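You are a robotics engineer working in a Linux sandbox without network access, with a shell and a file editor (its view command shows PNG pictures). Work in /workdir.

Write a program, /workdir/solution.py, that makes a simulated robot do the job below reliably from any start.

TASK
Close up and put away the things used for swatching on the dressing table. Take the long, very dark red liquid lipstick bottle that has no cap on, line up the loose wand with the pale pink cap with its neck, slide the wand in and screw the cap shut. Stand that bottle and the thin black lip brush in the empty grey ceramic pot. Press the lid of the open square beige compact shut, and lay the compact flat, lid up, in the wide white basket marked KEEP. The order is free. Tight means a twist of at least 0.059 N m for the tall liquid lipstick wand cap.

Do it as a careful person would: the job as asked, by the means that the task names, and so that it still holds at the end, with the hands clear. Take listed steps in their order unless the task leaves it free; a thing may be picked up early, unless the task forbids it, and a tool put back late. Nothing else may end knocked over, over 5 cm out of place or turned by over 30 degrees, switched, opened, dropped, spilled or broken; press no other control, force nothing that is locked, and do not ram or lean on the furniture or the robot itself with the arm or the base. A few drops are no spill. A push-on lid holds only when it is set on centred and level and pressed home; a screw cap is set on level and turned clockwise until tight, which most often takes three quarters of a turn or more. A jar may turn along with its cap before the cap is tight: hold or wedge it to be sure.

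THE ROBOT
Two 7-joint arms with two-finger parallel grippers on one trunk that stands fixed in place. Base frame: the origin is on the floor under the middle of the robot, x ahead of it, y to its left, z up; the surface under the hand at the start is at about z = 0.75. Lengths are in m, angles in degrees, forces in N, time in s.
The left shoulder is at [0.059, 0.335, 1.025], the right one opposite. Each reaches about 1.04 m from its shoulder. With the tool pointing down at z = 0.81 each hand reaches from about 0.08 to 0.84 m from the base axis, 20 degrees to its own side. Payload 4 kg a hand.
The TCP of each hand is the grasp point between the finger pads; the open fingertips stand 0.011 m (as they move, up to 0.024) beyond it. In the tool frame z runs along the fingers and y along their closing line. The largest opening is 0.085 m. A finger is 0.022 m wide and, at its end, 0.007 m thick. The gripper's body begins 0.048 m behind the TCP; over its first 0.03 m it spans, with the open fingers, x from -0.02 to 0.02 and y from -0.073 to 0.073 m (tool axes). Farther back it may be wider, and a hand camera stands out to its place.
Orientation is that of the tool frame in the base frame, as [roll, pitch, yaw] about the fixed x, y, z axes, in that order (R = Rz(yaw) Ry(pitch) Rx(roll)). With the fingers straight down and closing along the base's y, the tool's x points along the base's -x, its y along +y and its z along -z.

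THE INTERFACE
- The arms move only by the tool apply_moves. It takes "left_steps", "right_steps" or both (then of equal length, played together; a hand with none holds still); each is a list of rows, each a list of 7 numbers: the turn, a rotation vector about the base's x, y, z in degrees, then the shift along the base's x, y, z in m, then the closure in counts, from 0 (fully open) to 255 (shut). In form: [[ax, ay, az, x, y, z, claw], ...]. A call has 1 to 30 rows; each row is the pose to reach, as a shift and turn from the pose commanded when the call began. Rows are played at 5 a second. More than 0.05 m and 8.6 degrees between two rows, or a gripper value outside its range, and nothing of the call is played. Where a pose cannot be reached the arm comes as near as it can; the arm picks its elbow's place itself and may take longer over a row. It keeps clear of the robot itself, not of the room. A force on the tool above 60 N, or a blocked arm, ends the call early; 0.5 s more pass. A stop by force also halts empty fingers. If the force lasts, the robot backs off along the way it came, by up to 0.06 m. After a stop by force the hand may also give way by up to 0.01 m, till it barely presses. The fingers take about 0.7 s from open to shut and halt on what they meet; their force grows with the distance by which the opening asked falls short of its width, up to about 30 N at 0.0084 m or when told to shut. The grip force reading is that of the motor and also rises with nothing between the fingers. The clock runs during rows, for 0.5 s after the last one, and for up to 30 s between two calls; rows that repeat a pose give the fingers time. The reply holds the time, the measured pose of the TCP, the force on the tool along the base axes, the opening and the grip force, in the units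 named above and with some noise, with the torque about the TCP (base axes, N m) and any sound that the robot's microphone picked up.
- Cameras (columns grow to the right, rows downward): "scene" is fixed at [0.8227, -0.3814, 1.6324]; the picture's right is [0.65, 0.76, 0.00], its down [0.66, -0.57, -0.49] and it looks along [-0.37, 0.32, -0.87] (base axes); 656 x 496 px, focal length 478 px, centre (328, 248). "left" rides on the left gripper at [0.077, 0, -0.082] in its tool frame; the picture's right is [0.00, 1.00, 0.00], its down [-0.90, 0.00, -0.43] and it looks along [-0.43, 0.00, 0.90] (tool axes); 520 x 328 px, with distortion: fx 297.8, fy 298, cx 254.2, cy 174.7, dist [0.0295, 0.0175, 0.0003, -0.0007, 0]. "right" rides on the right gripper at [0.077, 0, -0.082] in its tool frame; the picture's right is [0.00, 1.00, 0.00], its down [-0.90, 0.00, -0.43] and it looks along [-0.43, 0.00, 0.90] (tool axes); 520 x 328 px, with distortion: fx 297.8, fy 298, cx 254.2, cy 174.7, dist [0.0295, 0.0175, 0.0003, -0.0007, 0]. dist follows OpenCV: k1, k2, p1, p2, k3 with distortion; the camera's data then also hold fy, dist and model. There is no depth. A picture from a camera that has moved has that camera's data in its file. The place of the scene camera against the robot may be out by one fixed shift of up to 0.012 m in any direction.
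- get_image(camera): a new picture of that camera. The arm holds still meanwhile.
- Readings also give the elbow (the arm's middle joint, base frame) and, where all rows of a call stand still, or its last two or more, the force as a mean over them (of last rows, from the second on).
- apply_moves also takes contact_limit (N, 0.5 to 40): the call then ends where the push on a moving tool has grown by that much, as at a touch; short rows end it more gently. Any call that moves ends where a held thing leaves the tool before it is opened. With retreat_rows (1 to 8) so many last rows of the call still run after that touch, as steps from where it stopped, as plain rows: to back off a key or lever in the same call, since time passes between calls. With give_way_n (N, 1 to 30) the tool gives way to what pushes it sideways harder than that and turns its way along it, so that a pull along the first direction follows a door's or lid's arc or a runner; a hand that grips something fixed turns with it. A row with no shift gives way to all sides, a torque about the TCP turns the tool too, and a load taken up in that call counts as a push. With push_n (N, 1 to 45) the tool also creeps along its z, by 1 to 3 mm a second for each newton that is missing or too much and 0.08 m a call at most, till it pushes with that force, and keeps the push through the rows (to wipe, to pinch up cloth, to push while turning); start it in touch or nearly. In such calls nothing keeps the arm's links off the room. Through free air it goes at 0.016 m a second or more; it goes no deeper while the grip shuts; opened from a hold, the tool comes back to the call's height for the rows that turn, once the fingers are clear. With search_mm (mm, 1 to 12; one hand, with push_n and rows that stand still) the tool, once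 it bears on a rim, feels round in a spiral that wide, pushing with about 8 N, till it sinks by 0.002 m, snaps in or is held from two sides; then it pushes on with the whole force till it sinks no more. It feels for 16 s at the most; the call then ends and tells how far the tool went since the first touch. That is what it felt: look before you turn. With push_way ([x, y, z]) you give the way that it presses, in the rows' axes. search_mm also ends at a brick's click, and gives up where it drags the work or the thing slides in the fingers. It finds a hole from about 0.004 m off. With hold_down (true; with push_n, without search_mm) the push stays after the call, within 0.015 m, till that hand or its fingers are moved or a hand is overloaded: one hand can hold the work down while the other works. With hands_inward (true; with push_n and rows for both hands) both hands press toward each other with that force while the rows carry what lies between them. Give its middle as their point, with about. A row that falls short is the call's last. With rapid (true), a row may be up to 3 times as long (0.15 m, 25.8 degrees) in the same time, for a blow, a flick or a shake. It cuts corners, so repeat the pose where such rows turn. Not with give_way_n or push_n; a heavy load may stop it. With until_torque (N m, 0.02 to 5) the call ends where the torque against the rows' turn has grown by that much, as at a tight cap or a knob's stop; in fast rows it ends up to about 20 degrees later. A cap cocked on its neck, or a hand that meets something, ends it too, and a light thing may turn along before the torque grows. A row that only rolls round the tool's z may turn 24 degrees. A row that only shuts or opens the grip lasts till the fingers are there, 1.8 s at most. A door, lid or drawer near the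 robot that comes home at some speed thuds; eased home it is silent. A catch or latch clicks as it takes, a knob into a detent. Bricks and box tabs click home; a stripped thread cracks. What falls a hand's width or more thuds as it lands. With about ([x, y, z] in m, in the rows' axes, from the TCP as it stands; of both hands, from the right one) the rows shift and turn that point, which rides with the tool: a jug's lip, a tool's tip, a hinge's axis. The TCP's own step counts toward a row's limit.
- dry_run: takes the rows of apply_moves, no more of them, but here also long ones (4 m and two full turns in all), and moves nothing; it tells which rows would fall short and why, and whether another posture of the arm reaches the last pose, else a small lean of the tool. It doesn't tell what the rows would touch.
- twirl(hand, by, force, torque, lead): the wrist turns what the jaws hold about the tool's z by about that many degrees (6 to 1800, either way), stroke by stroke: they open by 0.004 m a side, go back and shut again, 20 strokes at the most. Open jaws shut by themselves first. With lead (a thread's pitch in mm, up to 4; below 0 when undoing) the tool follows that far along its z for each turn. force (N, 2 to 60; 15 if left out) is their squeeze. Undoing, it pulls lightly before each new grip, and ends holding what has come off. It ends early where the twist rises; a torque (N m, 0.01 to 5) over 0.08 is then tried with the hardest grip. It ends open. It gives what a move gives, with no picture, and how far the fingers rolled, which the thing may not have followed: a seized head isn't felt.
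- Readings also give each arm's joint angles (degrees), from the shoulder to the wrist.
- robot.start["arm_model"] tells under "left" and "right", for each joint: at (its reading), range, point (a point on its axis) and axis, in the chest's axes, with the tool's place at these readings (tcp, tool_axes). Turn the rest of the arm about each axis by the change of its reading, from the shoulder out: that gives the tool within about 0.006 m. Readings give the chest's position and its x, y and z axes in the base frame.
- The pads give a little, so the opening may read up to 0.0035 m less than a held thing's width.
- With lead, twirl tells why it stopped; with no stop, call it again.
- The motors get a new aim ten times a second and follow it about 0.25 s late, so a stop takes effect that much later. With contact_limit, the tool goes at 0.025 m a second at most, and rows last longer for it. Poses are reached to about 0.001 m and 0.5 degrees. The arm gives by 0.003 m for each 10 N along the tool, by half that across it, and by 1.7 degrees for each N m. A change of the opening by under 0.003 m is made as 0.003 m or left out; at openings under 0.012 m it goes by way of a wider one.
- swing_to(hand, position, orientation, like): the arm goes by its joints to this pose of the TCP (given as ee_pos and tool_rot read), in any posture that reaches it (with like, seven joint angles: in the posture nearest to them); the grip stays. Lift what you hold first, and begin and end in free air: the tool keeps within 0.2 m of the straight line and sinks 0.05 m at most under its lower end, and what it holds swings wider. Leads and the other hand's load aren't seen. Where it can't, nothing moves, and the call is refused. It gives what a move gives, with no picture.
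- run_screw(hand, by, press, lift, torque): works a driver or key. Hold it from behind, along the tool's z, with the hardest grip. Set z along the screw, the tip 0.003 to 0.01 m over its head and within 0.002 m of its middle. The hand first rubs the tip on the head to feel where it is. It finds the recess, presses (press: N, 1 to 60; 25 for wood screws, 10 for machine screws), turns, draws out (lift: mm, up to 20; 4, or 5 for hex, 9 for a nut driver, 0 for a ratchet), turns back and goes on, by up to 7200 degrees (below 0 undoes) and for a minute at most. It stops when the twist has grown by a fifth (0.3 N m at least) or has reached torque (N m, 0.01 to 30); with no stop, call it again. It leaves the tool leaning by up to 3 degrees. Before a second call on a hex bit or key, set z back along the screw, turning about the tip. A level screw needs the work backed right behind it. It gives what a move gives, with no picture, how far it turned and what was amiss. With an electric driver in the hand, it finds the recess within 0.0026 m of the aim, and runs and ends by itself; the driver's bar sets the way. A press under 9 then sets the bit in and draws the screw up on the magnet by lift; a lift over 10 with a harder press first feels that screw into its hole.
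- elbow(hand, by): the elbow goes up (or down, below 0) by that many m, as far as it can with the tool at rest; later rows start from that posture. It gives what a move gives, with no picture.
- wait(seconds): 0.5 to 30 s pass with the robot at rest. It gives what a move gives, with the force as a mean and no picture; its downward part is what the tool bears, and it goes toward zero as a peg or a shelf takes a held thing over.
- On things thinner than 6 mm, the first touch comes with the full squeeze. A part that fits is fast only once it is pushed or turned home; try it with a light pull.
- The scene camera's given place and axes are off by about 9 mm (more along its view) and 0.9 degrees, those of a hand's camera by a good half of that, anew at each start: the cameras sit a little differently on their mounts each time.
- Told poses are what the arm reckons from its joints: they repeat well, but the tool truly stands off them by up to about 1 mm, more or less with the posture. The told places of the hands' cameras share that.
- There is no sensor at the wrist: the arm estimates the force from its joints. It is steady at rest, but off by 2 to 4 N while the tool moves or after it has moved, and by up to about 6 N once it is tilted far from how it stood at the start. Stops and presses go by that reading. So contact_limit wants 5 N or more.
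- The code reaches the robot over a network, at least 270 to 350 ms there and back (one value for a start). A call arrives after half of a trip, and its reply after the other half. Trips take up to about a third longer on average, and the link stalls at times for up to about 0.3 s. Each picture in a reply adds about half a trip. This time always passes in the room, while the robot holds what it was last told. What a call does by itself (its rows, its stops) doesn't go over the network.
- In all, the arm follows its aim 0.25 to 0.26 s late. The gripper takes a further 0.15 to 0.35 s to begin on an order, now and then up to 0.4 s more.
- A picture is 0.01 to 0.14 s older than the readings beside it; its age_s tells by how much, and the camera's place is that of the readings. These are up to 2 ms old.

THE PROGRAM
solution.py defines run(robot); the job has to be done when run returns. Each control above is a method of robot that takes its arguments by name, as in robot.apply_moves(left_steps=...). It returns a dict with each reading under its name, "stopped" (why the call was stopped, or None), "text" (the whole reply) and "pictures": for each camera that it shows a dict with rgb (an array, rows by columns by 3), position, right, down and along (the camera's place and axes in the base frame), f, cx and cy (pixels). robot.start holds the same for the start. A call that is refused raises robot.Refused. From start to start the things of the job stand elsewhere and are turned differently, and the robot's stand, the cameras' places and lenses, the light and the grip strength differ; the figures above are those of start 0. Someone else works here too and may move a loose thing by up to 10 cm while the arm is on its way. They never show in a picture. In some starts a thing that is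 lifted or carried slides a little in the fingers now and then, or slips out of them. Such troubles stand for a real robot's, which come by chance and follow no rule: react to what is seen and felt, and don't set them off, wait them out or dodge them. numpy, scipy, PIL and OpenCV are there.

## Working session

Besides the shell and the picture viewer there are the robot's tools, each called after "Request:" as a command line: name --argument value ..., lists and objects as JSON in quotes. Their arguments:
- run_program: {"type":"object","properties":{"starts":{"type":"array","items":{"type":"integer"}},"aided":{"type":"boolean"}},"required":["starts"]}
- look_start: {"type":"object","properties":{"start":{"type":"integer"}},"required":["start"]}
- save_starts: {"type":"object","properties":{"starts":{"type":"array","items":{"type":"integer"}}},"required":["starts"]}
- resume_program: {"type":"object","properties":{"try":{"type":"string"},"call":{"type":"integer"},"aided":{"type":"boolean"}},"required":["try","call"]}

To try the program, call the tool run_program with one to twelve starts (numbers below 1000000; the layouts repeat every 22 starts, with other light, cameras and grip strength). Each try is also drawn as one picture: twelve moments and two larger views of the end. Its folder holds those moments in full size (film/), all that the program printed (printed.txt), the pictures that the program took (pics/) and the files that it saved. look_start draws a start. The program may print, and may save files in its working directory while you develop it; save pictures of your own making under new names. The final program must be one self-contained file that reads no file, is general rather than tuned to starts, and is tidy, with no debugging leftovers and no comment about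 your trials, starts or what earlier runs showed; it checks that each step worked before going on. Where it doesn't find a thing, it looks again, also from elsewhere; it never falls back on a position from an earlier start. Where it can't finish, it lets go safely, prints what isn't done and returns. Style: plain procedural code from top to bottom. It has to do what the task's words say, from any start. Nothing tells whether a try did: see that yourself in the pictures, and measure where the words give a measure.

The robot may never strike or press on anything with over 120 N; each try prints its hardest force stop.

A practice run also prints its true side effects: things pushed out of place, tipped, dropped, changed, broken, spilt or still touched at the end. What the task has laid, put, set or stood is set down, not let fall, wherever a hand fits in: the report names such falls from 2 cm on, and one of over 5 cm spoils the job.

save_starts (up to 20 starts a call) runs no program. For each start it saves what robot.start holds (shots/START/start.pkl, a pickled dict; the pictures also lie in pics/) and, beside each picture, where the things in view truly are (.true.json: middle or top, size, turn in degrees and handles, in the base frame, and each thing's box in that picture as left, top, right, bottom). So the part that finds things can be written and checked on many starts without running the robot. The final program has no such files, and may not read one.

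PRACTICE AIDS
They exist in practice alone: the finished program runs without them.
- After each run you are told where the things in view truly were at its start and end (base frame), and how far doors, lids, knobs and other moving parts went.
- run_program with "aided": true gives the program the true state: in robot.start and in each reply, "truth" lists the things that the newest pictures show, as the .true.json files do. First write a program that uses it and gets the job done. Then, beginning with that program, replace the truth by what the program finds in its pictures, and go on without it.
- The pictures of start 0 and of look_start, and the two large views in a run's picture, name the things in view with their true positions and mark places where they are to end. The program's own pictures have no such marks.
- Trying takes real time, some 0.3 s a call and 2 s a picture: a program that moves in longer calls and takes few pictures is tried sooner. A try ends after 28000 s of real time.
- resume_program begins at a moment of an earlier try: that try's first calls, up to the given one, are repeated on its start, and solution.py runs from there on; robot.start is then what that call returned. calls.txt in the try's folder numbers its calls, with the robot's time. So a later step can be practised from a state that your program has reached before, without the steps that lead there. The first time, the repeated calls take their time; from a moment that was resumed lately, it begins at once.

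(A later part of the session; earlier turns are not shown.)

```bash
    feet = np.vstack([circle(room, POT_FLOOR, 24), circle(room / 2, POT_FLOOR, 12), [POT_FLOOR * UP]])
    tops = table_grid(-room - 0.004, room + 0.004, room + 0.004, POT_HEIGHT, 0.0015).reshape(-1, 3)
    tops = tops[np.hypot(tops[:, 0], tops[:, 1]) < room + 0.004]
    ways = unit(tops - feet[:, None]).reshape(-1, 3)
    return match(view, "top of " + name, places["pot"][0] + np.repeat(feet, len(tops), axis=0), ways, 0.003).max()


def find_edge(views):
    """Where the table top begins, ahead of the robot."""
    grid = table_grid(0.2, 0.6, 0.35, TABLE, 0.003)
    plain = np.hstack([sample(view["colours"]["plain"], project(view, grid)) for view in views])
    share = np.nansum(plain, axis=1) / (np.isfinite(plain).sum(axis=1) + 10)
    return grid[np.argmin(np.cumsum(share - 0.4)), 0, 0]


def fit_hold(hand, views, model):
    """Measure how a rod sits in the hand: the fit, and how far its free end is from where it was taken to be."""
    name, origin, way = holds[hand]
    p, axes = pose(hand)
    grip = (0.016 * UP - origin) @ way
    across = np.cross(way, LEFT)

    def local(trials):
        slide, sink, pitch, side, skew = trials.T[:, :, None]
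        ways = unit(way * np.cos(pitch) + across * np.sin(pitch) + LEFT * skew)
        return origin + grip * way + sink * across + side * LEFT + (slide - grip) * ways, ways

    def fit(trials, margin, colours=(None, None)):
        origins, ways = local(trials)
        fits = [match(view, model, p + origins @ axes.T, ways @ axes.T, margin, c) for view, c in zip(views, colours)]
        return np.prod(fits, axis=0) ** (1 / len(views))

    def doubt(trials):
        return 0.015 * np.sqrt(1 + (trials / [0.008, 0.002, 0.12, 0.001, 0.02]) ** 2).sum(axis=1)

    spread = [widened(view, model, 3) for view in views]
    trials = np.array(list(itertools.product(np.arange(-0.03, 0.031, 0.002), (-0.003, 0, 0.003),
                                             np.arange(-0.9, 0.91, 0.03), [0], [0])))
    best = trials[np.argmax(fit(trials, 0.002, spread) - doubt(trials))]
    for margin in (0.002, 0.001, 0.0005)[:2 * len(views) - 1]:
        best = climb(lambda t: fit(t, margin) - doubt(t), best, margin * np.array([0.6, 0.4, 6, 0.3, 4]), 3)
    holds[hand] = (name, *(row[0] for row in local(best[None])))
    end = LENGTH[name] if way[0] > 0 else 0
    return fit(best[None], 0.002)[0], np.linalg.norm(holds[hand][1] + end * holds[hand][2] - origin - end * way)
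''')
s=open('b_camera.py').read()
s=s.replace("np.full(3, 0.5))[0]","np.full(3, 0.5))").replace("    return start, scores.max()","    return start")
open('b_camera.py','w').write(s)
EOF
cat > d_task.py <<'EOF'


# ---------------------------------------------------------------- looking

def photograph(robot, hand):
    return robot.get_image(camera=hand)["pictures"][hand]


def look(robot, hand):
    return make_view(hand, photograph(robot, hand))


def overhead(x, y, height):
    """The pose at which the hand's camera looks straight down on this spot."""
    axes = tilted(AHEAD, 25)
    return np.array([x, y, TABLE + height]) - axes @ [0.077, 0, -0.082], axes


def look_down(robot, point, height, hand=None):
    """A view from above a point, with the camera kept off the tall things at the back."""
    goal = overhead(np.clip(point[0], facts["edge"] + 0.04, facts["edge"] + 0.32), point[1], height)
    hand = hand or min(SIDE, key=lambda h: strain(h, *goal) + np.linalg.norm(pose(h)[0] - goal[0]))
    make_room(robot, hand)
    openings[hand] = WIDEST
    travel(robot, hand, *goal)
    return look(robot, hand)


def survey(robot):
    """Measure the cameras' mounts and the table's edge, and take a first look for everything."""
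    views = []
    first = {hand: in_tool_frame(hand, robot.start["pictures"][hand]) for hand in SIDE}
    for hand in SIDE:
        unwind(robot, hand)
    for hand in SIDE:
        make_room(robot, hand)
        move(robot, hand, *overhead(0.68, 0.17 * SIDE[hand] - 0.04, 0.45))
        picture, opening = photograph(robot, hand), readings[hand + "_grip_width"]
        mounts[hand] = find_mount([(first[hand], opening), (in_tool_frame(hand, picture), opening)])
        views.append(make_view(hand, picture))
        move(robot, hand, *overhead(0.44, 0.15 * SIDE[hand], 0.4))
        views.append(look(robot, hand))
    facts["edge"] = find_edge(views[1::2])
    for name in ("basket", "pot", "open compact", "bottle", "wand", "brush"):
        score, place = max((find_on_table(view, name) for view in views), key=lambda fit: fit[0])
        if score > LIKELY:
            places[name] = place


def best_of(view, names):
    return max(((*find_on_table(view, name), name) for name in names), key=lambda fit: fit[0])


def confirm(robot, names, point):
    """Look from straight above for one of these things at about this point; its name, or None."""
    for _ in range(3):
        view = look_down(robot, point, {"basket": 0.42, "pot": 0.33}.get(names[0], 0.28))
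        score, place, name = best_of(view, names)
        if score < LIKELY:
            return None
        centred = np.linalg.norm((middle(name, place) - point)[:2]) < 0.03
        if centred and score > SURE:
            places[name] = place
            return name
        if centred:
            return None
        point = middle(name, place)
    return None


def locate(robot, *names):
    """Find one of these things, where it was last seen or else anywhere on the table; its name, or None."""
    last = [middle(name, places.pop(name)) for name in names if name in places]
    found = last and confirm(robot, names, last[0])
    spots = [np.array([facts["edge"] + x, y, TABLE]) for x in (0.08, 0.28) for y in (0, -0.25, 0.25)]
    for spot in sorted(spots, key=lambda spot: np.linalg.norm(spot - last[0]) if last else 0):
        if found:
            break
        score, place, name = best_of(look_down(robot, spot, 0.4), names)
        found = score > LIKELY and confirm(robot, names, middle(name, place))
    return found or None


def still_there(robot, hand, name, least=LIKELY):
    """A last look from close by, which sharpens a thing's place or tells that it has gone."""
    score, place = fit_near(look(robot, hand), name, places[name])
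    there = score > least and np.linalg.norm(place[0] - places[name][0]) < 0.012
    if there:
        places[name] = place
    return there


# ---------------------------------------------------------------- taking and laying down

def opening_for(name):
    return 2 * RADIUS.get(name, COMPACT_HALF) + 0.015


def grip_pose(name, place, grip):
    at, way, tilt = grip
    return table_grip(place[0] + at * place[1], way * place[1], tilt, opening_for(name))


def grip_effort(hand, name, place, grip, points):
    return effort(hand, *grip_pose(name, place, grip), opening_for(name), points)


def held(hand, at=0.0):
    """A point on the held thing's axis and the direction of that axis, in the base frame."""
    p, axes = pose(hand)
    _, origin, way = holds[hand]
    return p + axes @ (origin + at * way), axes @ way


def holding(hand, at, point, way, toward_hand=UP):
    """The pose that brings this point of the held thing to that place and direction."""
    _, origin, own_way = holds[hand]
    axes = frame(way, toward_hand) @ frame(own_way, -UP).T
    return point - axes @ (origin + at * own_way), axes


def take(robot, hand, name, grip):
    """Pick a thing up from the table, which the fingertips feel for first."""
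    make_room(robot, hand)
    openings[hand] = opening_for(name)
    p, axes = grip_pose(name, places[name], grip)
    if not travel(robot, hand, p + HOVER * UP, axes) or not still_there(robot, hand, name):
        return False
    p, axes = grip_pose(name, places[name], grip)
    if not move(robot, hand, p + 0.03 * UP, axes, contact_limit=2 * TOUCH) or feel(robot, hand, p, axes) > 0.004:
        return False
    growth = fingertip(openings[hand] - 0.015) - fingertip(openings[hand])
    move(robot, hand, np.array([p[0], p[1], pose(hand)[0][2] + growth + 0.0012]), axes)
    set_fingers(robot, hand, 0)
    p, axes = pose(hand)
    point, way = places[name]
    holds[hand] = (name, (point - p) @ axes * [1, 0, 1], unit(way @ axes * [1, 0, 1]))
    del places[name]
    if not still_held(hand):
        release(robot, hand)
    return hand in holds


def release(robot, hand):
    """Open the fingers, and expect the thing on the table below."""
    point, way = held(hand)
    name = holds.pop(hand)[0]
    places[name] = (np.array([point[0], point[1], TABLE + RADIUS.get(name, 0)]), heading(azimuth_of(way)))
    set_fingers(robot, hand, min(WIDEST, max(opening_for(name) - 0.004, readings[hand + "_grip_width"] + 0.008)))


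def lay(robot, hand, place):
    """Carry the held thing to a place, no higher than need be, and let go once it rests there."""
    name = holds[hand][0]
    p, axes = holding(hand, 0, *place)
    level = p[2] + headroom(middle(name, held(hand)), middle(name, place), obstacles())
    if not travel(robot, hand, np.array([p[0], p[1], level]), axes, level):
        return False
    if feel(robot, hand, p, axes) > 0.015 or not still_held(hand):
        return False
    shift(robot, hand, 0.001 * UP)
    release(robot, hand)
    return shift(robot, hand, HOVER * UP, step=0.02)


def free_place(name, cost):
    """The place on the front of the table that costs least and leaves room around the thing."""
    points, options = obstacles(name), []
    for x, y, yaw in itertools.product((0.085, 0.11, 0.135), np.arange(-0.3, 0.31, 0.05), range(0, 360, 30)):
        centre = np.array([facts["edge"] + x, y, TABLE + RADIUS.get(name, 0)])
        place = (centre - heading(yaw) * LENGTH.get(name, 0) / 2, heading(yaw))
        gap = np.linalg.norm(points[:, None, :2] - outline(name, place)[::3, :2], axis=2).min()
        if gap > 0.015:
            options.append((cost(place, points) + 10 * max(0, 0.05 - gap), place))
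    return min(options, key=lambda option: option[0])[1]


def carry_effort(name, start, goal):
    return np.linalg.norm((middle(name, goal) - middle(name, start))[:2]) + angle_between(goal[1], start[1]) / 1000


def lay_aside(robot, hand, next_effort=lambda place, points: 0):
    """Lay the held thing on a free spot, if need be one that suits the next step."""
    name, start = holds[hand][0], held(hand)
    return lay(robot, hand, free_place(name, lambda place, points: (
        effort(hand, *holding(hand, 0, *place), opening_for(name), points)
        + next_effort(place, points) + carry_effort(name, start, place))))


def lay_ready(robot, name, hand, grip, least_y=-1.0):
    """Find a rod and, if this hand could not take it so as it lies, lay it where it can."""
    def next_effort(place, points):
        return grip_effort(hand, name, place, grip, points) + 20 * max(0, least_y - middle(name, place)[1])

    if not locate(robot, name):
        return False
    points = obstacles(name)
    if next_effort(places[name], points) < 0.5:
        return True
    mover, carry = min(((h, (CARRY_GRIPS[name][0], way, tilt)) for h in SIDE for way in (1, -1) for tilt in (0, 20)),
                       key=lambda option: grip_effort(option[0], name, places[name], option[1], points)
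                       + 0.2 * (option[0] != hand) + option[1][2] / 60)
    return take(robot, mover, name, carry) and lay_aside(robot, mover, next_effort)


def free_hands(robot):
    """Lay down whatever is still held, and lift both hands clear of the table."""
    for hand in SIDE:
        if hand in holds and not still_held(hand):
            release(robot, hand)
    for hand in SIDE:
        for _ in range(3):
            if hand in holds and still_held(hand):
                make_room(robot, hand)
                lay_aside(robot, hand)
        if hand in holds:
            if still_held(hand):
                feel(robot, hand, pose(hand)[0] * [1, 1, 0] + (TABLE + 0.025) * UP, pose(hand)[1])
            release(robot, hand)
    for hand in SIDE:
        rise(robot, hand, TABLE + 0.13)


# ---------------------------------------------------------------- the compact

def lid_push(place, angle, yaw):
    """The pose at which the shut fingers bear on the back of the lid, near its free edge, at this lid angle."""
    reach = 0.058 * heading(0, angle) + 0.005 * heading(0, angle + 90)
    finger = 0.011 if yaw == 0 else 0.007
    p = placed(reach + [-COMPACT_HALF - finger, 0, COMPACT_BASE + fingertip(0)], place)
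    return p, tilted(turn(UP, yaw) @ place[1], 0)


def shut_compact(robot):
    name = locate(robot, "open compact", "compact")
    if not name:
        return False
    angles = (97, 80, 65, 50, 35, 20, 10) if name == "open compact" else (50, 35, 20, 10)
    points = obstacles(name)
    hand, yaw = min(itertools.product(SIDE, (0, 90, -90)), key=lambda option: sum(
        effort(option[0], *lid_push(places[name], angle, option[1]), 0, points) for angle in (angles[0], 0))
        + 0.3 * np.linalg.norm(pose(option[0])[0] - places[name][0]))
    make_room(robot, hand)
    openings[hand] = 0
    p, axes = lid_push(places[name], angles[0], yaw)
    if not travel(robot, hand, p + 0.018 * UP, axes) or not still_there(robot, hand, name, 0.62):
        return False
    for angle in angles:
        if not move(robot, hand, *lid_push(places[name], angle, yaw), step=0.005, contact_limit=2 * TOUCH):
            return False
    p, axes = lid_push(places[name], 0, yaw)
    for force in (6, 12, 24):
        readings["heard"] = ""
        touched = not move(robot, hand, p - 0.012 * UP, axes, step=0.002, contact_limit=force)
        height = pose(hand)[0][2] - p[2]
        if "click" in str(readings["heard"]) or (touched and force > 6 and -0.004 < height < 0.002):
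            places["compact"] = places.pop(name)
            return rise(robot, hand, TABLE + 0.13) and locate(robot, "compact", "open compact") == "compact"
    return False


def compact_in_basket():
    corners = (outline("compact", places["compact"]) - places["basket"][0]) @ frame(UP, places["basket"][1])
    return (abs(corners[:, :2]) < np.subtract(BASKET_HALF, 0.006)).all()


def compact_plan():
    """The hand, the fingers' lean, the side to take the compact by and its place in the basket that go best together."""
    points, plans = obstacles("compact"), []
    centre, way = places["compact"]
    quarters = [turn(UP, yaw) for yaw in (0, 90, 180, 270)]
    sides = [(0, (centre, quarter @ way)) for quarter in quarters]
    spots = [(3 * np.hypot(x, 2 * y), (placed(np.array([x, y, 0.002]), places["basket"]), quarter @ places["basket"][1]))
             for x in (-0.04, -0.02, 0, 0.02, 0.04) for y in (-0.02, 0, 0.02) for quarter in quarters]
    for hand, tilt in itertools.product(SIDE, (0, 10, 20)):
        (taking, side), (laying, spot) = (
            min(((extra + 2 * grip_effort(hand, "compact", place, (0, 1, tilt), points), place) for extra, place in options),
                key=lambda option: option[0]) for options in (sides, spots))
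        plans.append((taking + laying + tilt / 40, hand, tilt, side, spot))
    return min(plans, key=lambda plan: plan[0])[1:]


def stow_compact(robot):
    if not facts["lid shut"] or locate(robot, "compact", "open compact") != "compact":
        facts["lid shut"] = shut_compact(robot)
    if not facts["lid shut"] or not locate(robot, "basket"):
        return False
    if compact_in_basket():
        return True
    hand, tilt, places["compact"], spot = compact_plan()
    if not take(robot, hand, "compact", (0, 1, tilt)) or not lay(robot, hand, spot):
        return False
    return locate(robot, "compact", "open compact") == "compact" and locate(robot, "basket") and compact_in_basket()


# ---------------------------------------------------------------- the liquid lipstick

def bottle_poses(spot):
    """The right hand's poses over a spot: with the neck toward the wand, and with the bottle near upright."""
    lying, upright = heading(150, 20), heading(85, 65)
    return (holding("right", LENGTH["bottle"], spot + 0.07 * UP, lying, turn(lying, -55) @ frame(lying, UP)[:, 0]),
            holding("right", 0, spot + 0.006 * UP - 0.03 * LEFT, upright))


def work_spot():
    """A spot on the table with room for both hands and bare table behind the neck for their cameras."""
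    points = obstacles()

    def cost(spot):
        clutter = sum(max(0, 0.04 - np.linalg.norm((points - spot)[:, :2] - behind, axis=1).min())
                      for behind in ([0.07, -0.04], [0, -0.03], [-0.02, -0.06]))
        return (sum(effort("right", *goal, 0.02, points) for goal in bottle_poses(spot)) + 10 * clutter
                + np.hypot(spot[0] - facts["edge"] - 0.125, spot[1] + 0.08))

    return min(table_grid(facts["edge"] + 0.085, facts["edge"] + 0.15, 0.16, TABLE, 0.02).reshape(-1, 3), key=cost)


def wand_pose(gap):
    """The left hand's pose with the wand in line with the bottle and its tip this far before the neck."""
    mouth, way = held("right", LENGTH["bottle"])
    return holding("left", LENGTH["wand"], mouth + gap * way, -way, turn(way, 30) @ frame(way, UP)[:, 0])


def line_up(robot, spot):
    """Bring the wand's tip right before the neck, as both hand cameras see it."""
    gap = 0.02
    for _ in range(7):
        if gap > 0.01 and not move(robot, "right", *bottle_poses(spot)[0]):
            return False
        if not move(robot, "left", *wand_pose(gap)):
            return False
        views = [look(robot, hand) for hand in SIDE]
        fits = [fit_hold(hand, views, "held " + holds[hand][0]) for hand in SIDE]
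        (mouth, way), (tip, wand_way) = held("right", LENGTH["bottle"]), held("left", LENGTH["wand"])
        seen = min(score for score, _ in fits) > LIKELY
        if seen and gap < 0.01 and np.linalg.norm(np.cross(tip - mouth, way)) < 0.0012 and angle_between(way, -wand_way) < 3:
            return True
        if not seen and max(moved for _, moved in fits) < 0.003 and gap < 0.01:
            return False
        gap = 0.02 if max(moved for _, moved in fits) > 0.01 else 0.006
    return False


def insert_wand(robot, spot):
    """Slide the wand in till its cap sits on the neck, and let go of the cap."""
    for _ in range(3):
        if not line_up(robot, spot):
            return False
        way = held("right")[1]
        if move(robot, "left", *wand_pose(-0.012), step=0.002, contact_limit=TOUCH):
            if feel(robot, "left", *wand_pose(-WAND_DEPTH), -way) < 0.004 and still_held("right"):
                del holds["left"]
                holds["right"] = ("capped bottle", *holds["right"][1:])
                set_fingers(robot, "left", opening_for("wand"))
                return shift(robot, "left", -0.08 * pose("left")[1][:, 2], step=0.02)
        if not all(map(still_held, holds)) or not move(robot, "left", *wand_pose(0.02), step=0.01):
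            return False
    return False


def cap_pose(gap):
    top, way = held("right", LENGTH["capped bottle"])
    return top + (0.005 + gap) * way, frame(-way, heading(10))


def twist_cap(robot, degrees, torque):
    """One stroke on the cap: whether the twist rose to this torque, and how far the fingers rolled."""
    openings["left"] = opening_for("wand")
    move(robot, "left", *cap_pose(0), step=0.01)
    reply = note(robot.twirl(hand="left", by=degrees, force=15, lead=np.copysign(THREAD_PITCH, degrees).item(), torque=torque))
    return "twist" in (reply["stopped"] or ""), abs(float(reply["fingers rolled"]))


def screw_cap(robot, spot):
    """Hold the bottle near upright just over the table, and turn its cap till it is tight."""
    p, axes = bottle_poses(spot)[1]
    if not rise(robot, "left", TABLE + 0.2) or not move(robot, "right", p + 0.01 * UP, axes):
        return False
    move(robot, "right", p, axes, step=0.003, contact_limit=TOUCH)
    openings["left"] = opening_for("wand")
    for _ in range(3):
        if not still_held("right") or not move(robot, "left", *cap_pose(0.045)):
            return False
        score, moved = fit_hold("right", [look(robot, hand) for hand in SIDE], "held capped bottle")
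        if moved < 0.008:
            break
    tight = False
    if score > LIKELY and move(robot, "left", *cap_pose(0), step=0.005, contact_limit=2 * TOUCH):
        for _ in range(12):
            snug, rolled = twist_cap(robot, 120, SNUG)
            facts["turned"] += rolled
            if snug:
                firm, rolled = twist_cap(robot, 60, TIGHT)
                tight = firm and rolled < 30
            if tight or not still_held("right"):
                break
    openings["left"] = opening_for("wand")
    move(robot, "left", *cap_pose(0), step=0.01)
    move(robot, "left", *cap_pose(0.05), step=0.01)
    return tight and still_held("right")


def close_lipstick(robot):
    if "capped bottle" in places and locate(robot, "capped bottle", "bottle") == "capped bottle":
        if not lay_ready(robot, "capped bottle", "right", BODY_GRIP) or not take(robot, "right", "capped bottle", BODY_GRIP):
            return False
        spot = work_spot()
        rise(robot, "right", TABLE + 0.1)
    else:
        if not lay_ready(robot, "wand", "left", WAND_GRIP, 0.18) or not lay_ready(robot, "bottle", "right", BODY_GRIP):
            return False
        if not take(robot, "right", "bottle", BODY_GRIP):
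            return False
        spot = work_spot()
        level = TABLE + 0.025 + headroom(pose("right")[0], spot, obstacles())
        if not travel(robot, "right", *bottle_poses(spot)[0], level) or not take(robot, "left", "wand", WAND_GRIP):
            return False
        level = TABLE + 0.025 + headroom(held("left", 0.05)[0], spot, obstacles())
        if not travel(robot, "left", *wand_pose(0.04), level) or not insert_wand(robot, spot):
            return False
    if not screw_cap(robot, spot):
        return False
    make_room(robot, "right")
    lay_aside(robot, "right", lambda place, points: grip_effort(
        "right", "capped bottle", place, POT_GRIPS["capped bottle"], points))
    return True


# ---------------------------------------------------------------- the pot

def stand_in_pot(robot, name):
    if not locate(robot, "pot") or not lay_ready(robot, name, "right", POT_GRIPS[name]):
        return False
    if not take(robot, "right", name, POT_GRIPS[name]):
        return False

    def upright(offset, height, side):
        return holding("right", 0, places["pot"][0] + [offset[0], offset[1], height], UP, side)

    points, over = obstacles("pot"), POT_HEIGHT + 0.015
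    side = min((heading(yaw) for yaw in range(110, 200, 10)), key=lambda side: (
        effort("right", *upright([-0.01, 0], POT_FLOOR, side), 0.03, points)
        + strain("right", *upright(0.06 * side, over, side)) + angle_between(side, -AHEAD) / 100))
    level = TABLE + 0.045 + headroom(held("right", 0.05)[0], places["pot"][0] + 0.12 * side, obstacles())
    if not travel(robot, "right", *upright(0.06 * side, over, side), level):
        return False
    view = look(robot, "right")
    score, moved = fit_hold("right", [view], "foot of " + name)
    there, place = fit_near(view, "pot", places["pot"])
    if score < 0.6 or moved > 0.006 or there < 0.5 or np.linalg.norm(place[0] - places["pot"][0]) > 0.012:
        return False
    spots = [(-0.008, -0.009), (-0.013, 0), (0, 0)] if name == "capped bottle" else [
        (-0.008, 0.016), (0.004, 0.017), (-0.017, 0.004), (0.008, 0), (-0.008, -0.016)]
    for offset in spots:
        if not move(robot, "right", *upright(offset, over, side), step=0.02):
            break
        short = feel(robot, "right", *upright(offset, POT_FLOOR, side))
        if short < 0.012 or not still_held("right"):
            release(robot, "right")
            shift(robot, "right", -0.07 * pose("right")[1][:, 2], step=0.01)
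            break
        move(robot, "right", *upright(offset, over, side), step=0.02)
    if "right" in holds and still_held("right"):
        move(robot, "right", *upright(0.08 * side, over, side))
        return False
    if "right" in holds:
        release(robot, "right")
    rise(robot, "right", TABLE + 0.21)
    stands = find_in_pot(look_down(robot, places["pot"][0] - 0.03 * AHEAD, 0.36, "right"), name) > LIKELY
    if stands:
        del places[name]
    return stands


def attempt(robot, step, *arguments):
    """Try a step till it has worked; each try starts with empty hands and a new look."""
    for _ in range(8):
        try:
            worked = step(robot, *arguments)
        except robot.Refused as refusal:
            print("refused:", refusal)
            worked = False
        free_hands(robot)
        if worked:
            return True
    return False


def run(robot):
    for store in (readings, mounts, places, holds):
        store.clear()
    note(robot.start)
    openings.update(left=WIDEST, right=WIDEST)
    facts.update({"edge": 0.42, "lid shut": False, "turned": 0.0})
    survey(robot)
    undone = []
    if not attempt(robot, stow_compact):
        undone.append("the compact is not in the basket" if facts["lid shut"] else "the compact is not shut or put away")
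    if not attempt(robot, close_lipstick):
        undone.append("the liquid lipstick is not screwed shut or put away")
    elif not attempt(robot, stand_in_pot, "capped bottle"):
        undone.append("the liquid lipstick is not in the pot")
    if not attempt(robot, stand_in_pot, "brush"):
        undone.append("the lip brush is not in the pot")
    for hand in SIDE:
        park(robot, hand)
    print("Not done: " + "; ".join(undone) + "." if undone else "Done.")
EOF
cat >> z_harness.py <<'EOF'

def _fmt(v):
    if isinstance(v, (tuple, list)): return "(" + ",".join(_fmt(x) for x in v) + ")"
    if isinstance(v, dict) or callable(v) or isinstance(v, _Proxy): return "."
    if isinstance(v, np.ndarray): return str(np.round(v, 4).tolist()).replace(" ", "") if v.size <= 5 else "."
    if isinstance(v, float): return f"{v:.4f}"
    return str(v)
def _trace(name, extra=None):
    f = globals()[name]
    def call(*a, **k):
        r = f(*a, **k); log("    =", name, _fmt(a), "->", _fmt(r), extra(a, r) if extra else ""); return r
    globals()[name] = call
def _holdinfo(a, r):
    h = a[0]; n = holds[h][0]; k = {"wand": "tall liquid lipstick wand cap", "brush": "lip brush"}.get(n, "tall liquid lipstick")
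    c = held(h, LENGTH[n if n != "capped bottle" else "bottle"] / 2)[0]
    return _fmt(holds[h][1:]) + (" err" + _fmt((c - TRUE[k]["centre"]).round(4) * 1000) if k in TRUE else "")
for _n in "find_mount find_edge best_of still_there feel take lay lay_ready shut_compact stow_compact compact_plan work_spot line_up insert_wand twist_cap screw_cap close_lipstick stand_in_pot find_in_pot free_place".split():
    if _n in globals(): _trace(_n)
_trace("fit_hold", _holdinfo)
_fit_near = fit_near
def fit_near(*a):
    r = _fit_near(*a)
    if "find_on_table" not in _stack(): log("    = fit_near", _fmt(a), "->", _fmt(r))
    return r
EOF
sed -i 's/"places": dict(places),/"places": dict(places), "holds": dict(holds), "facts": dict(facts),/' z_harness.py
cat > ../build.sh <<'EOF'
#!/bin/bash
# ./build.sh -> with harness; ./build.sh final -> clean
cd /workdir/src
if [ "$1" = final ]; then cat a_motion.py b_camera.py c_models.py d_task.py > ../solution.py; else cat a_motion.py b_camera.py c_models.py d_task.py $1 z_harness.py > ../solution.py; fi
python3 -c "
import runpy; runpy.run_path('/workdir/solution.py')"
EOF
chmod +x ../build.sh; ../build.sh; grep -o "'fingers rolled': [^,]*" ../runs/009_start22/printed.txt | head -3
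cd ../dev; sed -i "s/outline(n)/outline(n,P[n])/" t4.py; python3 - <<'EOF'
s=open('vis.py').read()
s=s.replace("    mounts.update(d","    facts.update(d.get('facts') or {'edge':d['T']['tall liquid lipstick']['centre'][0]-.076 if '012' in d['run'] else .358})\n    mounts.update(d")
s=s.replace("[abc]_","[abcd]_")
open('vis.py','w').write(s)
EOF
python3 t4.py '012_start4[56]' | grep ==; python3 - <<'EOF'
from vis import *
for r in sorted(glob.glob('../runs/012*')):
    D=list(shots(r[8:],['near'])); print(round(find_edge([view_of(d) for d in D])-facts['edge'],3),end=' ')
EOF
```

```text
'fingers rolled': 120.0
'fingers rolled': 120.0
'fingers rolled': 120.0
-0.006 -0.007 -0.007 -0.007 -0.006 -0.006 -0.008 -0.005 -0.007 -0.008 multiprocessing.pool.RemoteTraceback: 
"""
Traceback (most recent call last):
  File "/workdir/dev/t4.py", line 8, in job
    t=time.time(); sc,pl=find_on_table(v,n); t=time.time()-t; vis=0; e=a=999
                         ~~~~~~~~~~~~~^^^^^
  File "<string>", line 143, in find_on_table
  File "<string>", line 114, in widened
KeyError: 'cream'
"""

The above exception was the direct cause of the following exception:

Traceback (most recent call last):
  File "/workdir/dev/t4.py", line 19, in <module>
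    R=sum(Pool(2).map(job,[(d['file'],names) for d in D]),[])
          ~~~~~~~~~~~^^^^^^^^^^^^^^^^^^^^^^^^^^^^^^^^^^^^
KeyError: 'cream'
```

```bash
cd /workdir && cat build.sh && wc -l src/* && cat src/a_motion.py
```

```text
#!/bin/bash
# ./build.sh -> with harness; ./build.sh final -> clean
cd /workdir/src
if [ "$1" = final ]; then cat a_motion.py b_camera.py c_models.py d_task.py > ../solution.py; else cat a_motion.py b_camera.py c_models.py d_task.py $1 z_harness.py > ../solution.py; fi
python3 -c "
import runpy; runpy.run_path('/workdir/solution.py')"
  292 src/a_motion.py
  129 src/b_camera.py
  204 src/c_models.py
  507 src/d_task.py
  119 src/e_collect.py
   65 src/e_collect2.py
   72 src/z_harness.py
 1388 total
"""Close the compact and the liquid lipstick, and put them and the lip brush away."""
import itertools

import cv2
import numpy as np
from scipy.ndimage import map_coordinates
from scipy.spatial.transform import Rotation

AHEAD, LEFT, UP = np.eye(3)
SIDE = {"left": 1, "right": -1}
TABLE = 0.75
WIDEST = 0.085
UPPER_ARM, FOREARM, WRIST_TO_TCP = 0.421, 0.314, 0.31

COMPACT_HALF, COMPACT_BASE, COMPACT_SHUT, LID_OPEN = 0.034, 0.009, 0.015, 80
BASKET_HALF, BASKET_HEIGHT = (0.128, 0.088), 0.056
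POT_RADIUS, POT_BORE, POT_HEIGHT, POT_FLOOR = 0.033, 0.029, 0.085, 0.004
LENGTH = {"bottle": 0.092, "wand": 0.094, "capped bottle": 0.106, "brush": 0.148}
RADIUS = {"bottle": 0.0085, "wand": 0.0085, "capped bottle": 0.0085, "brush": 0.0035}
WAND_DEPTH = 0.077      # of the wand's tip in the bottle when the cap sits on the thread
THREAD_PITCH = 2.0      # mm
SNUG, TIGHT = 0.075, 0.12   # N m

# How a rod is taken: the distance from its first end, which way the tool's x runs along it, the fingers' lean.
BODY_GRIP, CAP_GRIP, WAND_GRIP = (0.045, 1, 0), (0.012, 1, 0), (0.010, 1, 40)
CARRY_GRIPS = {"bottle": BODY_GRIP, "capped bottle": BODY_GRIP, "wand": CAP_GRIP, "brush": (0.078, 1, 0)}
POT_GRIPS = {"capped bottle": (0.098, -1, 40), "brush": (0.104, -1, 40)}

HOVER = 0.06    # height of the last look before the fingers go down
TOUCH = 5       # N
UNSEEN, LIKELY, SURE = 0.5, 0.72, 0.86      # fits of a model to a picture

readings = {}   # the robot's newest readings
openings = {}   # hand -> the opening that its fingers are told to keep
mounts = {}     # hand -> true less told place of its camera, in the tool frame
places = {}     # thing on the table -> (point, direction) as last seen
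holds = {}      # hand -> (thing, its point, its direction) in the tool frame
facts = {}      # the table's front edge, and how far the job has come


# ---------------------------------------------------------------- geometry

def unit(v):
    v = np.asarray(v, float)
    return v / np.maximum(np.linalg.norm(v, axis=-1, keepdims=True), 1e-12)


def heading(azimuth, elevation=0.0):
    a, e = np.radians([azimuth, elevation])
    return np.array([np.cos(e) * np.cos(a), np.cos(e) * np.sin(a), np.sin(e)])


def azimuth_of(v):
    return np.degrees(np.arctan2(v[1], v[0]))


def angle_between(a, b):
    return np.degrees(np.arccos(np.clip(unit(a) @ unit(b), -1, 1)))


def turn(axis, degrees):
    return cv2.Rodrigues(unit(axis) * np.radians(degrees))[0]


def frame(z, x):
    """Axes with this z, and with x as near as may be to the given one."""
    z = unit(z)
    x = unit(x - z * np.dot(x, z))
    return np.column_stack([x, np.cross(z, x), z])


def rectangle(half_x, half_y, z, count=20):
    t = np.linspace(-1, 1, count)
    sides = [(t, t * 0 + s) for s in (-1, 1)] + [(t * 0 + s, t) for s in (-1, 1)]
    return np.vstack([np.column_stack([x * half_x, y * half_y, t * 0 + z]) for x, y in sides])


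def circle(radius, z, count=36):
    a = np.linspace(0, 2 * np.pi, count, endpoint=False)
    return np.column_stack([radius * np.cos(a), radius * np.sin(a), a * 0 + z])


def open_lid(points):
    """From the compact's lid lying shut to the lid standing open."""
    hinge = np.array([-COMPACT_HALF, 0, COMPACT_BASE])
    return hinge + (points - hinge) @ turn(-LEFT, LID_OPEN).T


def middle(name, place):
    return place[0] + place[1] * LENGTH.get(name, 0) / 2


def placed(points, place):
    """Points of a thing on the table, from its own axes into the base frame."""
    return place[0] + points @ frame(UP, place[1]).T


# ---------------------------------------------------------------- arms and grippers

def note(reply):
    readings.update(reply)
    return reply


def pose(hand):
    axes = Rotation.from_euler("xyz", readings[hand + "_tool_rot"], degrees=True).as_matrix()
    return np.array(readings[hand + "_ee_pos"], float), axes


def shoulder(hand):
    return np.array(readings["chest position"]) + [0.059, 0.335 * SIDE[hand], 0]


def fingertip(opening):
    """How far the fingertips stand beyond the TCP."""
    return np.interp(opening, [0, 0.018, 0.035, 0.05, 0.065, WIDEST], [0.024, 0.0243, 0.0232, 0.0212, 0.018, 0.011])


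def lean_and_yaw(hand, p, axes):
    """The tool's lean from straight down, its yaw, and the yaw at the middle of the wrist's range."""
    lean = unit(np.cross(-UP, axes[:, 2])) * np.radians(angle_between(-UP, axes[:, 2]))
    yaw = azimuth_of(cv2.Rodrigues(-lean)[0] @ axes[:, 0])
    neutral = azimuth_of(p - 0.15 * axes[:, 2] - shoulder(hand)) - 25 * SIDE[hand]
    return lean, neutral + (yaw - neutral + 180) % 360 - 180, neutral


def strain(hand, p, axes):
    """How awkward a pose is for the arm: near 0 at ease, 1 at the end of a joint's range."""
    arm = p - WRIST_TO_TCP * axes[:, 2] - shoulder(hand)
    span = np.linalg.norm(arm)
    droop = np.arccos(np.clip((span ** 2 + FOREARM ** 2 - UPPER_ARM ** 2) / (2 * span * FOREARM), -1, 1))
    forearm = heading(azimuth_of(arm), np.degrees(np.arcsin(arm[2] / span) - droop))
    _, yaw, neutral = lean_and_yaw(hand, p, axes)
    return max(abs(span - 0.48) / 0.24, abs(yaw - neutral) / 165, angle_between(forearm, axes[:, 2]) / 115) ** 8


def hand_boxes(opening):
    """The hand as boxes (low corner, high corner) in the tool frame, for y >= 0."""
    y, tip = opening / 2, fingertip(opening)
    return np.array([
        [[-0.011, y, tip - 0.04], [0.011, y + 0.008, tip]],
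        [[-0.011, y, tip - 0.04], [0.011, y + 0.014, tip - 0.012]],
        [[-0.016, y, -0.06], [0.016, y + 0.027, tip - 0.04]],
        [[-0.02, 0, -0.08], [0.02, 0.063 + 0.25 * y, -0.048]],
        [[-0.075, 0, -0.14], [0.1, 0.045, -0.065]]])


def outline(name, place):
    """Points on a thing that the hand has to keep off."""
    if name == "basket":
        points = np.vstack([rectangle(*np.subtract(BASKET_HALF, 0.15 * d), BASKET_HEIGHT - d) for d in (0, 0.02, 0.04)])
    elif name == "pot":
        points = np.vstack([circle(POT_RADIUS, z, 16) for z in np.arange(POT_HEIGHT, 0, -0.02)])
    elif name in LENGTH:
        points = rectangle(LENGTH[name] / 2, RADIUS[name], 0.003, 10) + AHEAD * LENGTH[name] / 2
    else:
        points = rectangle(COMPACT_HALF, COMPACT_HALF, COMPACT_SHUT, 7)
        if name == "open compact":
            points = np.vstack([points, open_lid(points)])
    return placed(points, place)


def obstacles(but=None):
    return np.vstack([[9 * AHEAD]] + [outline(name, place) for name, place in places.items() if name != but])


def crowding(p, axes, opening, points):
    """How near the hand comes to these points: 0 from 15 mm off, 1 at a touch, more inside."""
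    local = (points - p) @ axes
    local[:, 1] = abs(local[:, 1])
    boxes = hand_boxes(opening)
    beyond = np.maximum(boxes[:, None, 0] - local, local - boxes[:, None, 1])
    gap = (np.linalg.norm(np.maximum(beyond, 0), axis=2) + np.minimum(beyond.max(axis=2), 0)).min()
    return max(0.0, 1 - gap / 0.015) ** 2


def effort(hand, p, axes, opening, points):
    """The cost of coming down to a pose: under 1 it is within reach and clear of the points."""
    return max(strain(hand, p, axes), strain(hand, p + 0.1 * UP, axes)) + crowding(p, axes, opening, points)


def headroom(start, goal, points):
    """The height over the table at which a carried thing clears these points on its way."""
    way = np.linspace(start[:2], goal[:2], 12)
    near = np.linalg.norm(points[:, None, :2] - way, axis=2).min(axis=1) < 0.08
    return np.max(points[near, 2] - TABLE, initial=0.0) + 0.018


def course(hand, start, goal, step):
    """Poses from start to goal that keep the wrist's roll within its range."""
    (lean0, yaw0, _), (lean1, yaw1, _) = lean_and_yaw(hand, *start), lean_and_yaw(hand, *goal)
    if abs(yaw1 - yaw0) > 340:
        yaw1 -= np.copysign(360, yaw1 - yaw0)
    turning = np.degrees(np.linalg.norm(lean1 - lean0)) + abs(yaw1 - yaw0)
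    count = int(np.ceil(max(1, np.linalg.norm(goal[0] - start[0]) / step, turning / 8)))
    return [(start[0] + (goal[0] - start[0]) * t,
             cv2.Rodrigues(lean0 + (lean1 - lean0) * t)[0] @ frame(-UP, heading(yaw0 + (yaw1 - yaw0) * t)))
            for t in np.arange(1, count + 1) / count]


def closure(hand):
    return int(np.clip(round(255 * (1 - openings[hand] / WIDEST)), 0, 255))


def move(robot, hand, p, axes=None, step=0.04, **options):
    """Move the TCP along a straight line; False if something stopped it on the way."""
    start = pose(hand)
    poses = course(hand, start, (p, start[1] if axes is None else axes), step)
    while poses:
        part, poses = poses[:22], poses[22:]
        rows = [[*Rotation.from_matrix(a @ start[1].T).as_rotvec(degrees=True).tolist(),
                 *(q - start[0]).tolist(), closure(hand)] for q, a in part]
        reply = note(robot.apply_moves(**{hand + "_steps": rows}, **options))
        if reply["stopped"] or np.linalg.norm(pose(hand)[0] - part[-1][0]) > 0.01:
            return False
        start = part[-1]
    return True


def shift(robot, hand, by, **options):
    return move(robot, hand, pose(hand)[0] + by, **options)


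def rise(robot, hand, level):
    return pose(hand)[0][2] > level - 0.003 or shift(robot, hand, UP * (level - pose(hand)[0][2]), step=0.025)


def travel(robot, hand, p, axes, level=TABLE + 0.13):
    """Go to a pose by way of a level above the things on the table."""
    over = np.array([p[0], p[1], max(p[2], level)])
    return rise(robot, hand, level) and move(robot, hand, over, axes) and (p[2] >= level or move(robot, hand, p, axes))


def feel(robot, hand, p, axes, way=-UP):
    """Go this way to where a touch is due, slowly at the last; how far short of there the hand stopped."""
    for ahead, step in ((-0.009, 0.005), (0.008, 0.002)):
        for _ in range(2):
            arrived = move(robot, hand, p + ahead * way, axes, step, contact_limit=TOUCH)
            short = (p - pose(hand)[0]) @ way
            if short < 0.003 or not all(map(still_held, holds)):
                return short
            if arrived:
                break
        else:
            break
    return short


def still_held(hand):
    width = 2 * RADIUS.get(holds[hand][0], COMPACT_HALF)
    return width - 0.004 < readings[hand + "_grip_width"] < width + 0.003


def set_fingers(robot, hand, opening):
    openings[hand] = opening
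    note(robot.apply_moves(**{hand + "_steps": [[0, 0, 0, 0, 0, 0, closure(hand)]]}))


def tilted(along, tilt):
    """Tool axes with x toward a level direction and the fingers leaning that way."""
    return frame(heading(azimuth_of(along), tilt - 90), along)


def table_grip(point, along, tilt, width):
    """The pose at which the pads, this far apart, lie on both sides of a point and just touch the table."""
    axes = tilted(along, tilt)
    sin, cos = axes[2, 0], -axes[2, 2]
    height = fingertip(width) * cos + 0.011 * abs(sin)
    p = point - along * (fingertip(width) * sin - np.clip(0.03 * sin, -0.007, 0.007))
    return np.array([p[0], p[1], TABLE + height]), axes


def rest_pose(hand):
    return np.array([0.42, 0.38 * SIDE[hand], TABLE + 0.25]), tilted(AHEAD, 0)


def unwind(robot, hand):
    """Swing to the rest pose, with the elbow up and the wrist in the middle of its range."""
    p, axes = rest_pose(hand)
    note(robot.swing_to(hand=hand, position=p.tolist(), like=[5, 10, 0, 104, 0, 65, 5],
                        orientation=Rotation.from_matrix(axes).as_euler("xyz", degrees=True).tolist()))


def park(robot, hand):
    if hand not in holds and np.linalg.norm(pose(hand)[0] - rest_pose(hand)[0]) > 0.02:
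        arrived = travel(robot, hand, *rest_pose(hand))
        if pose(hand)[0][2] > TABLE + 0.12 and (not arrived or abs(readings[hand + "_joint angles"][2]) > 35):
            unwind(robot, hand)


def make_room(robot, hand):
    park(robot, "left" if hand == "right" else "right")
```

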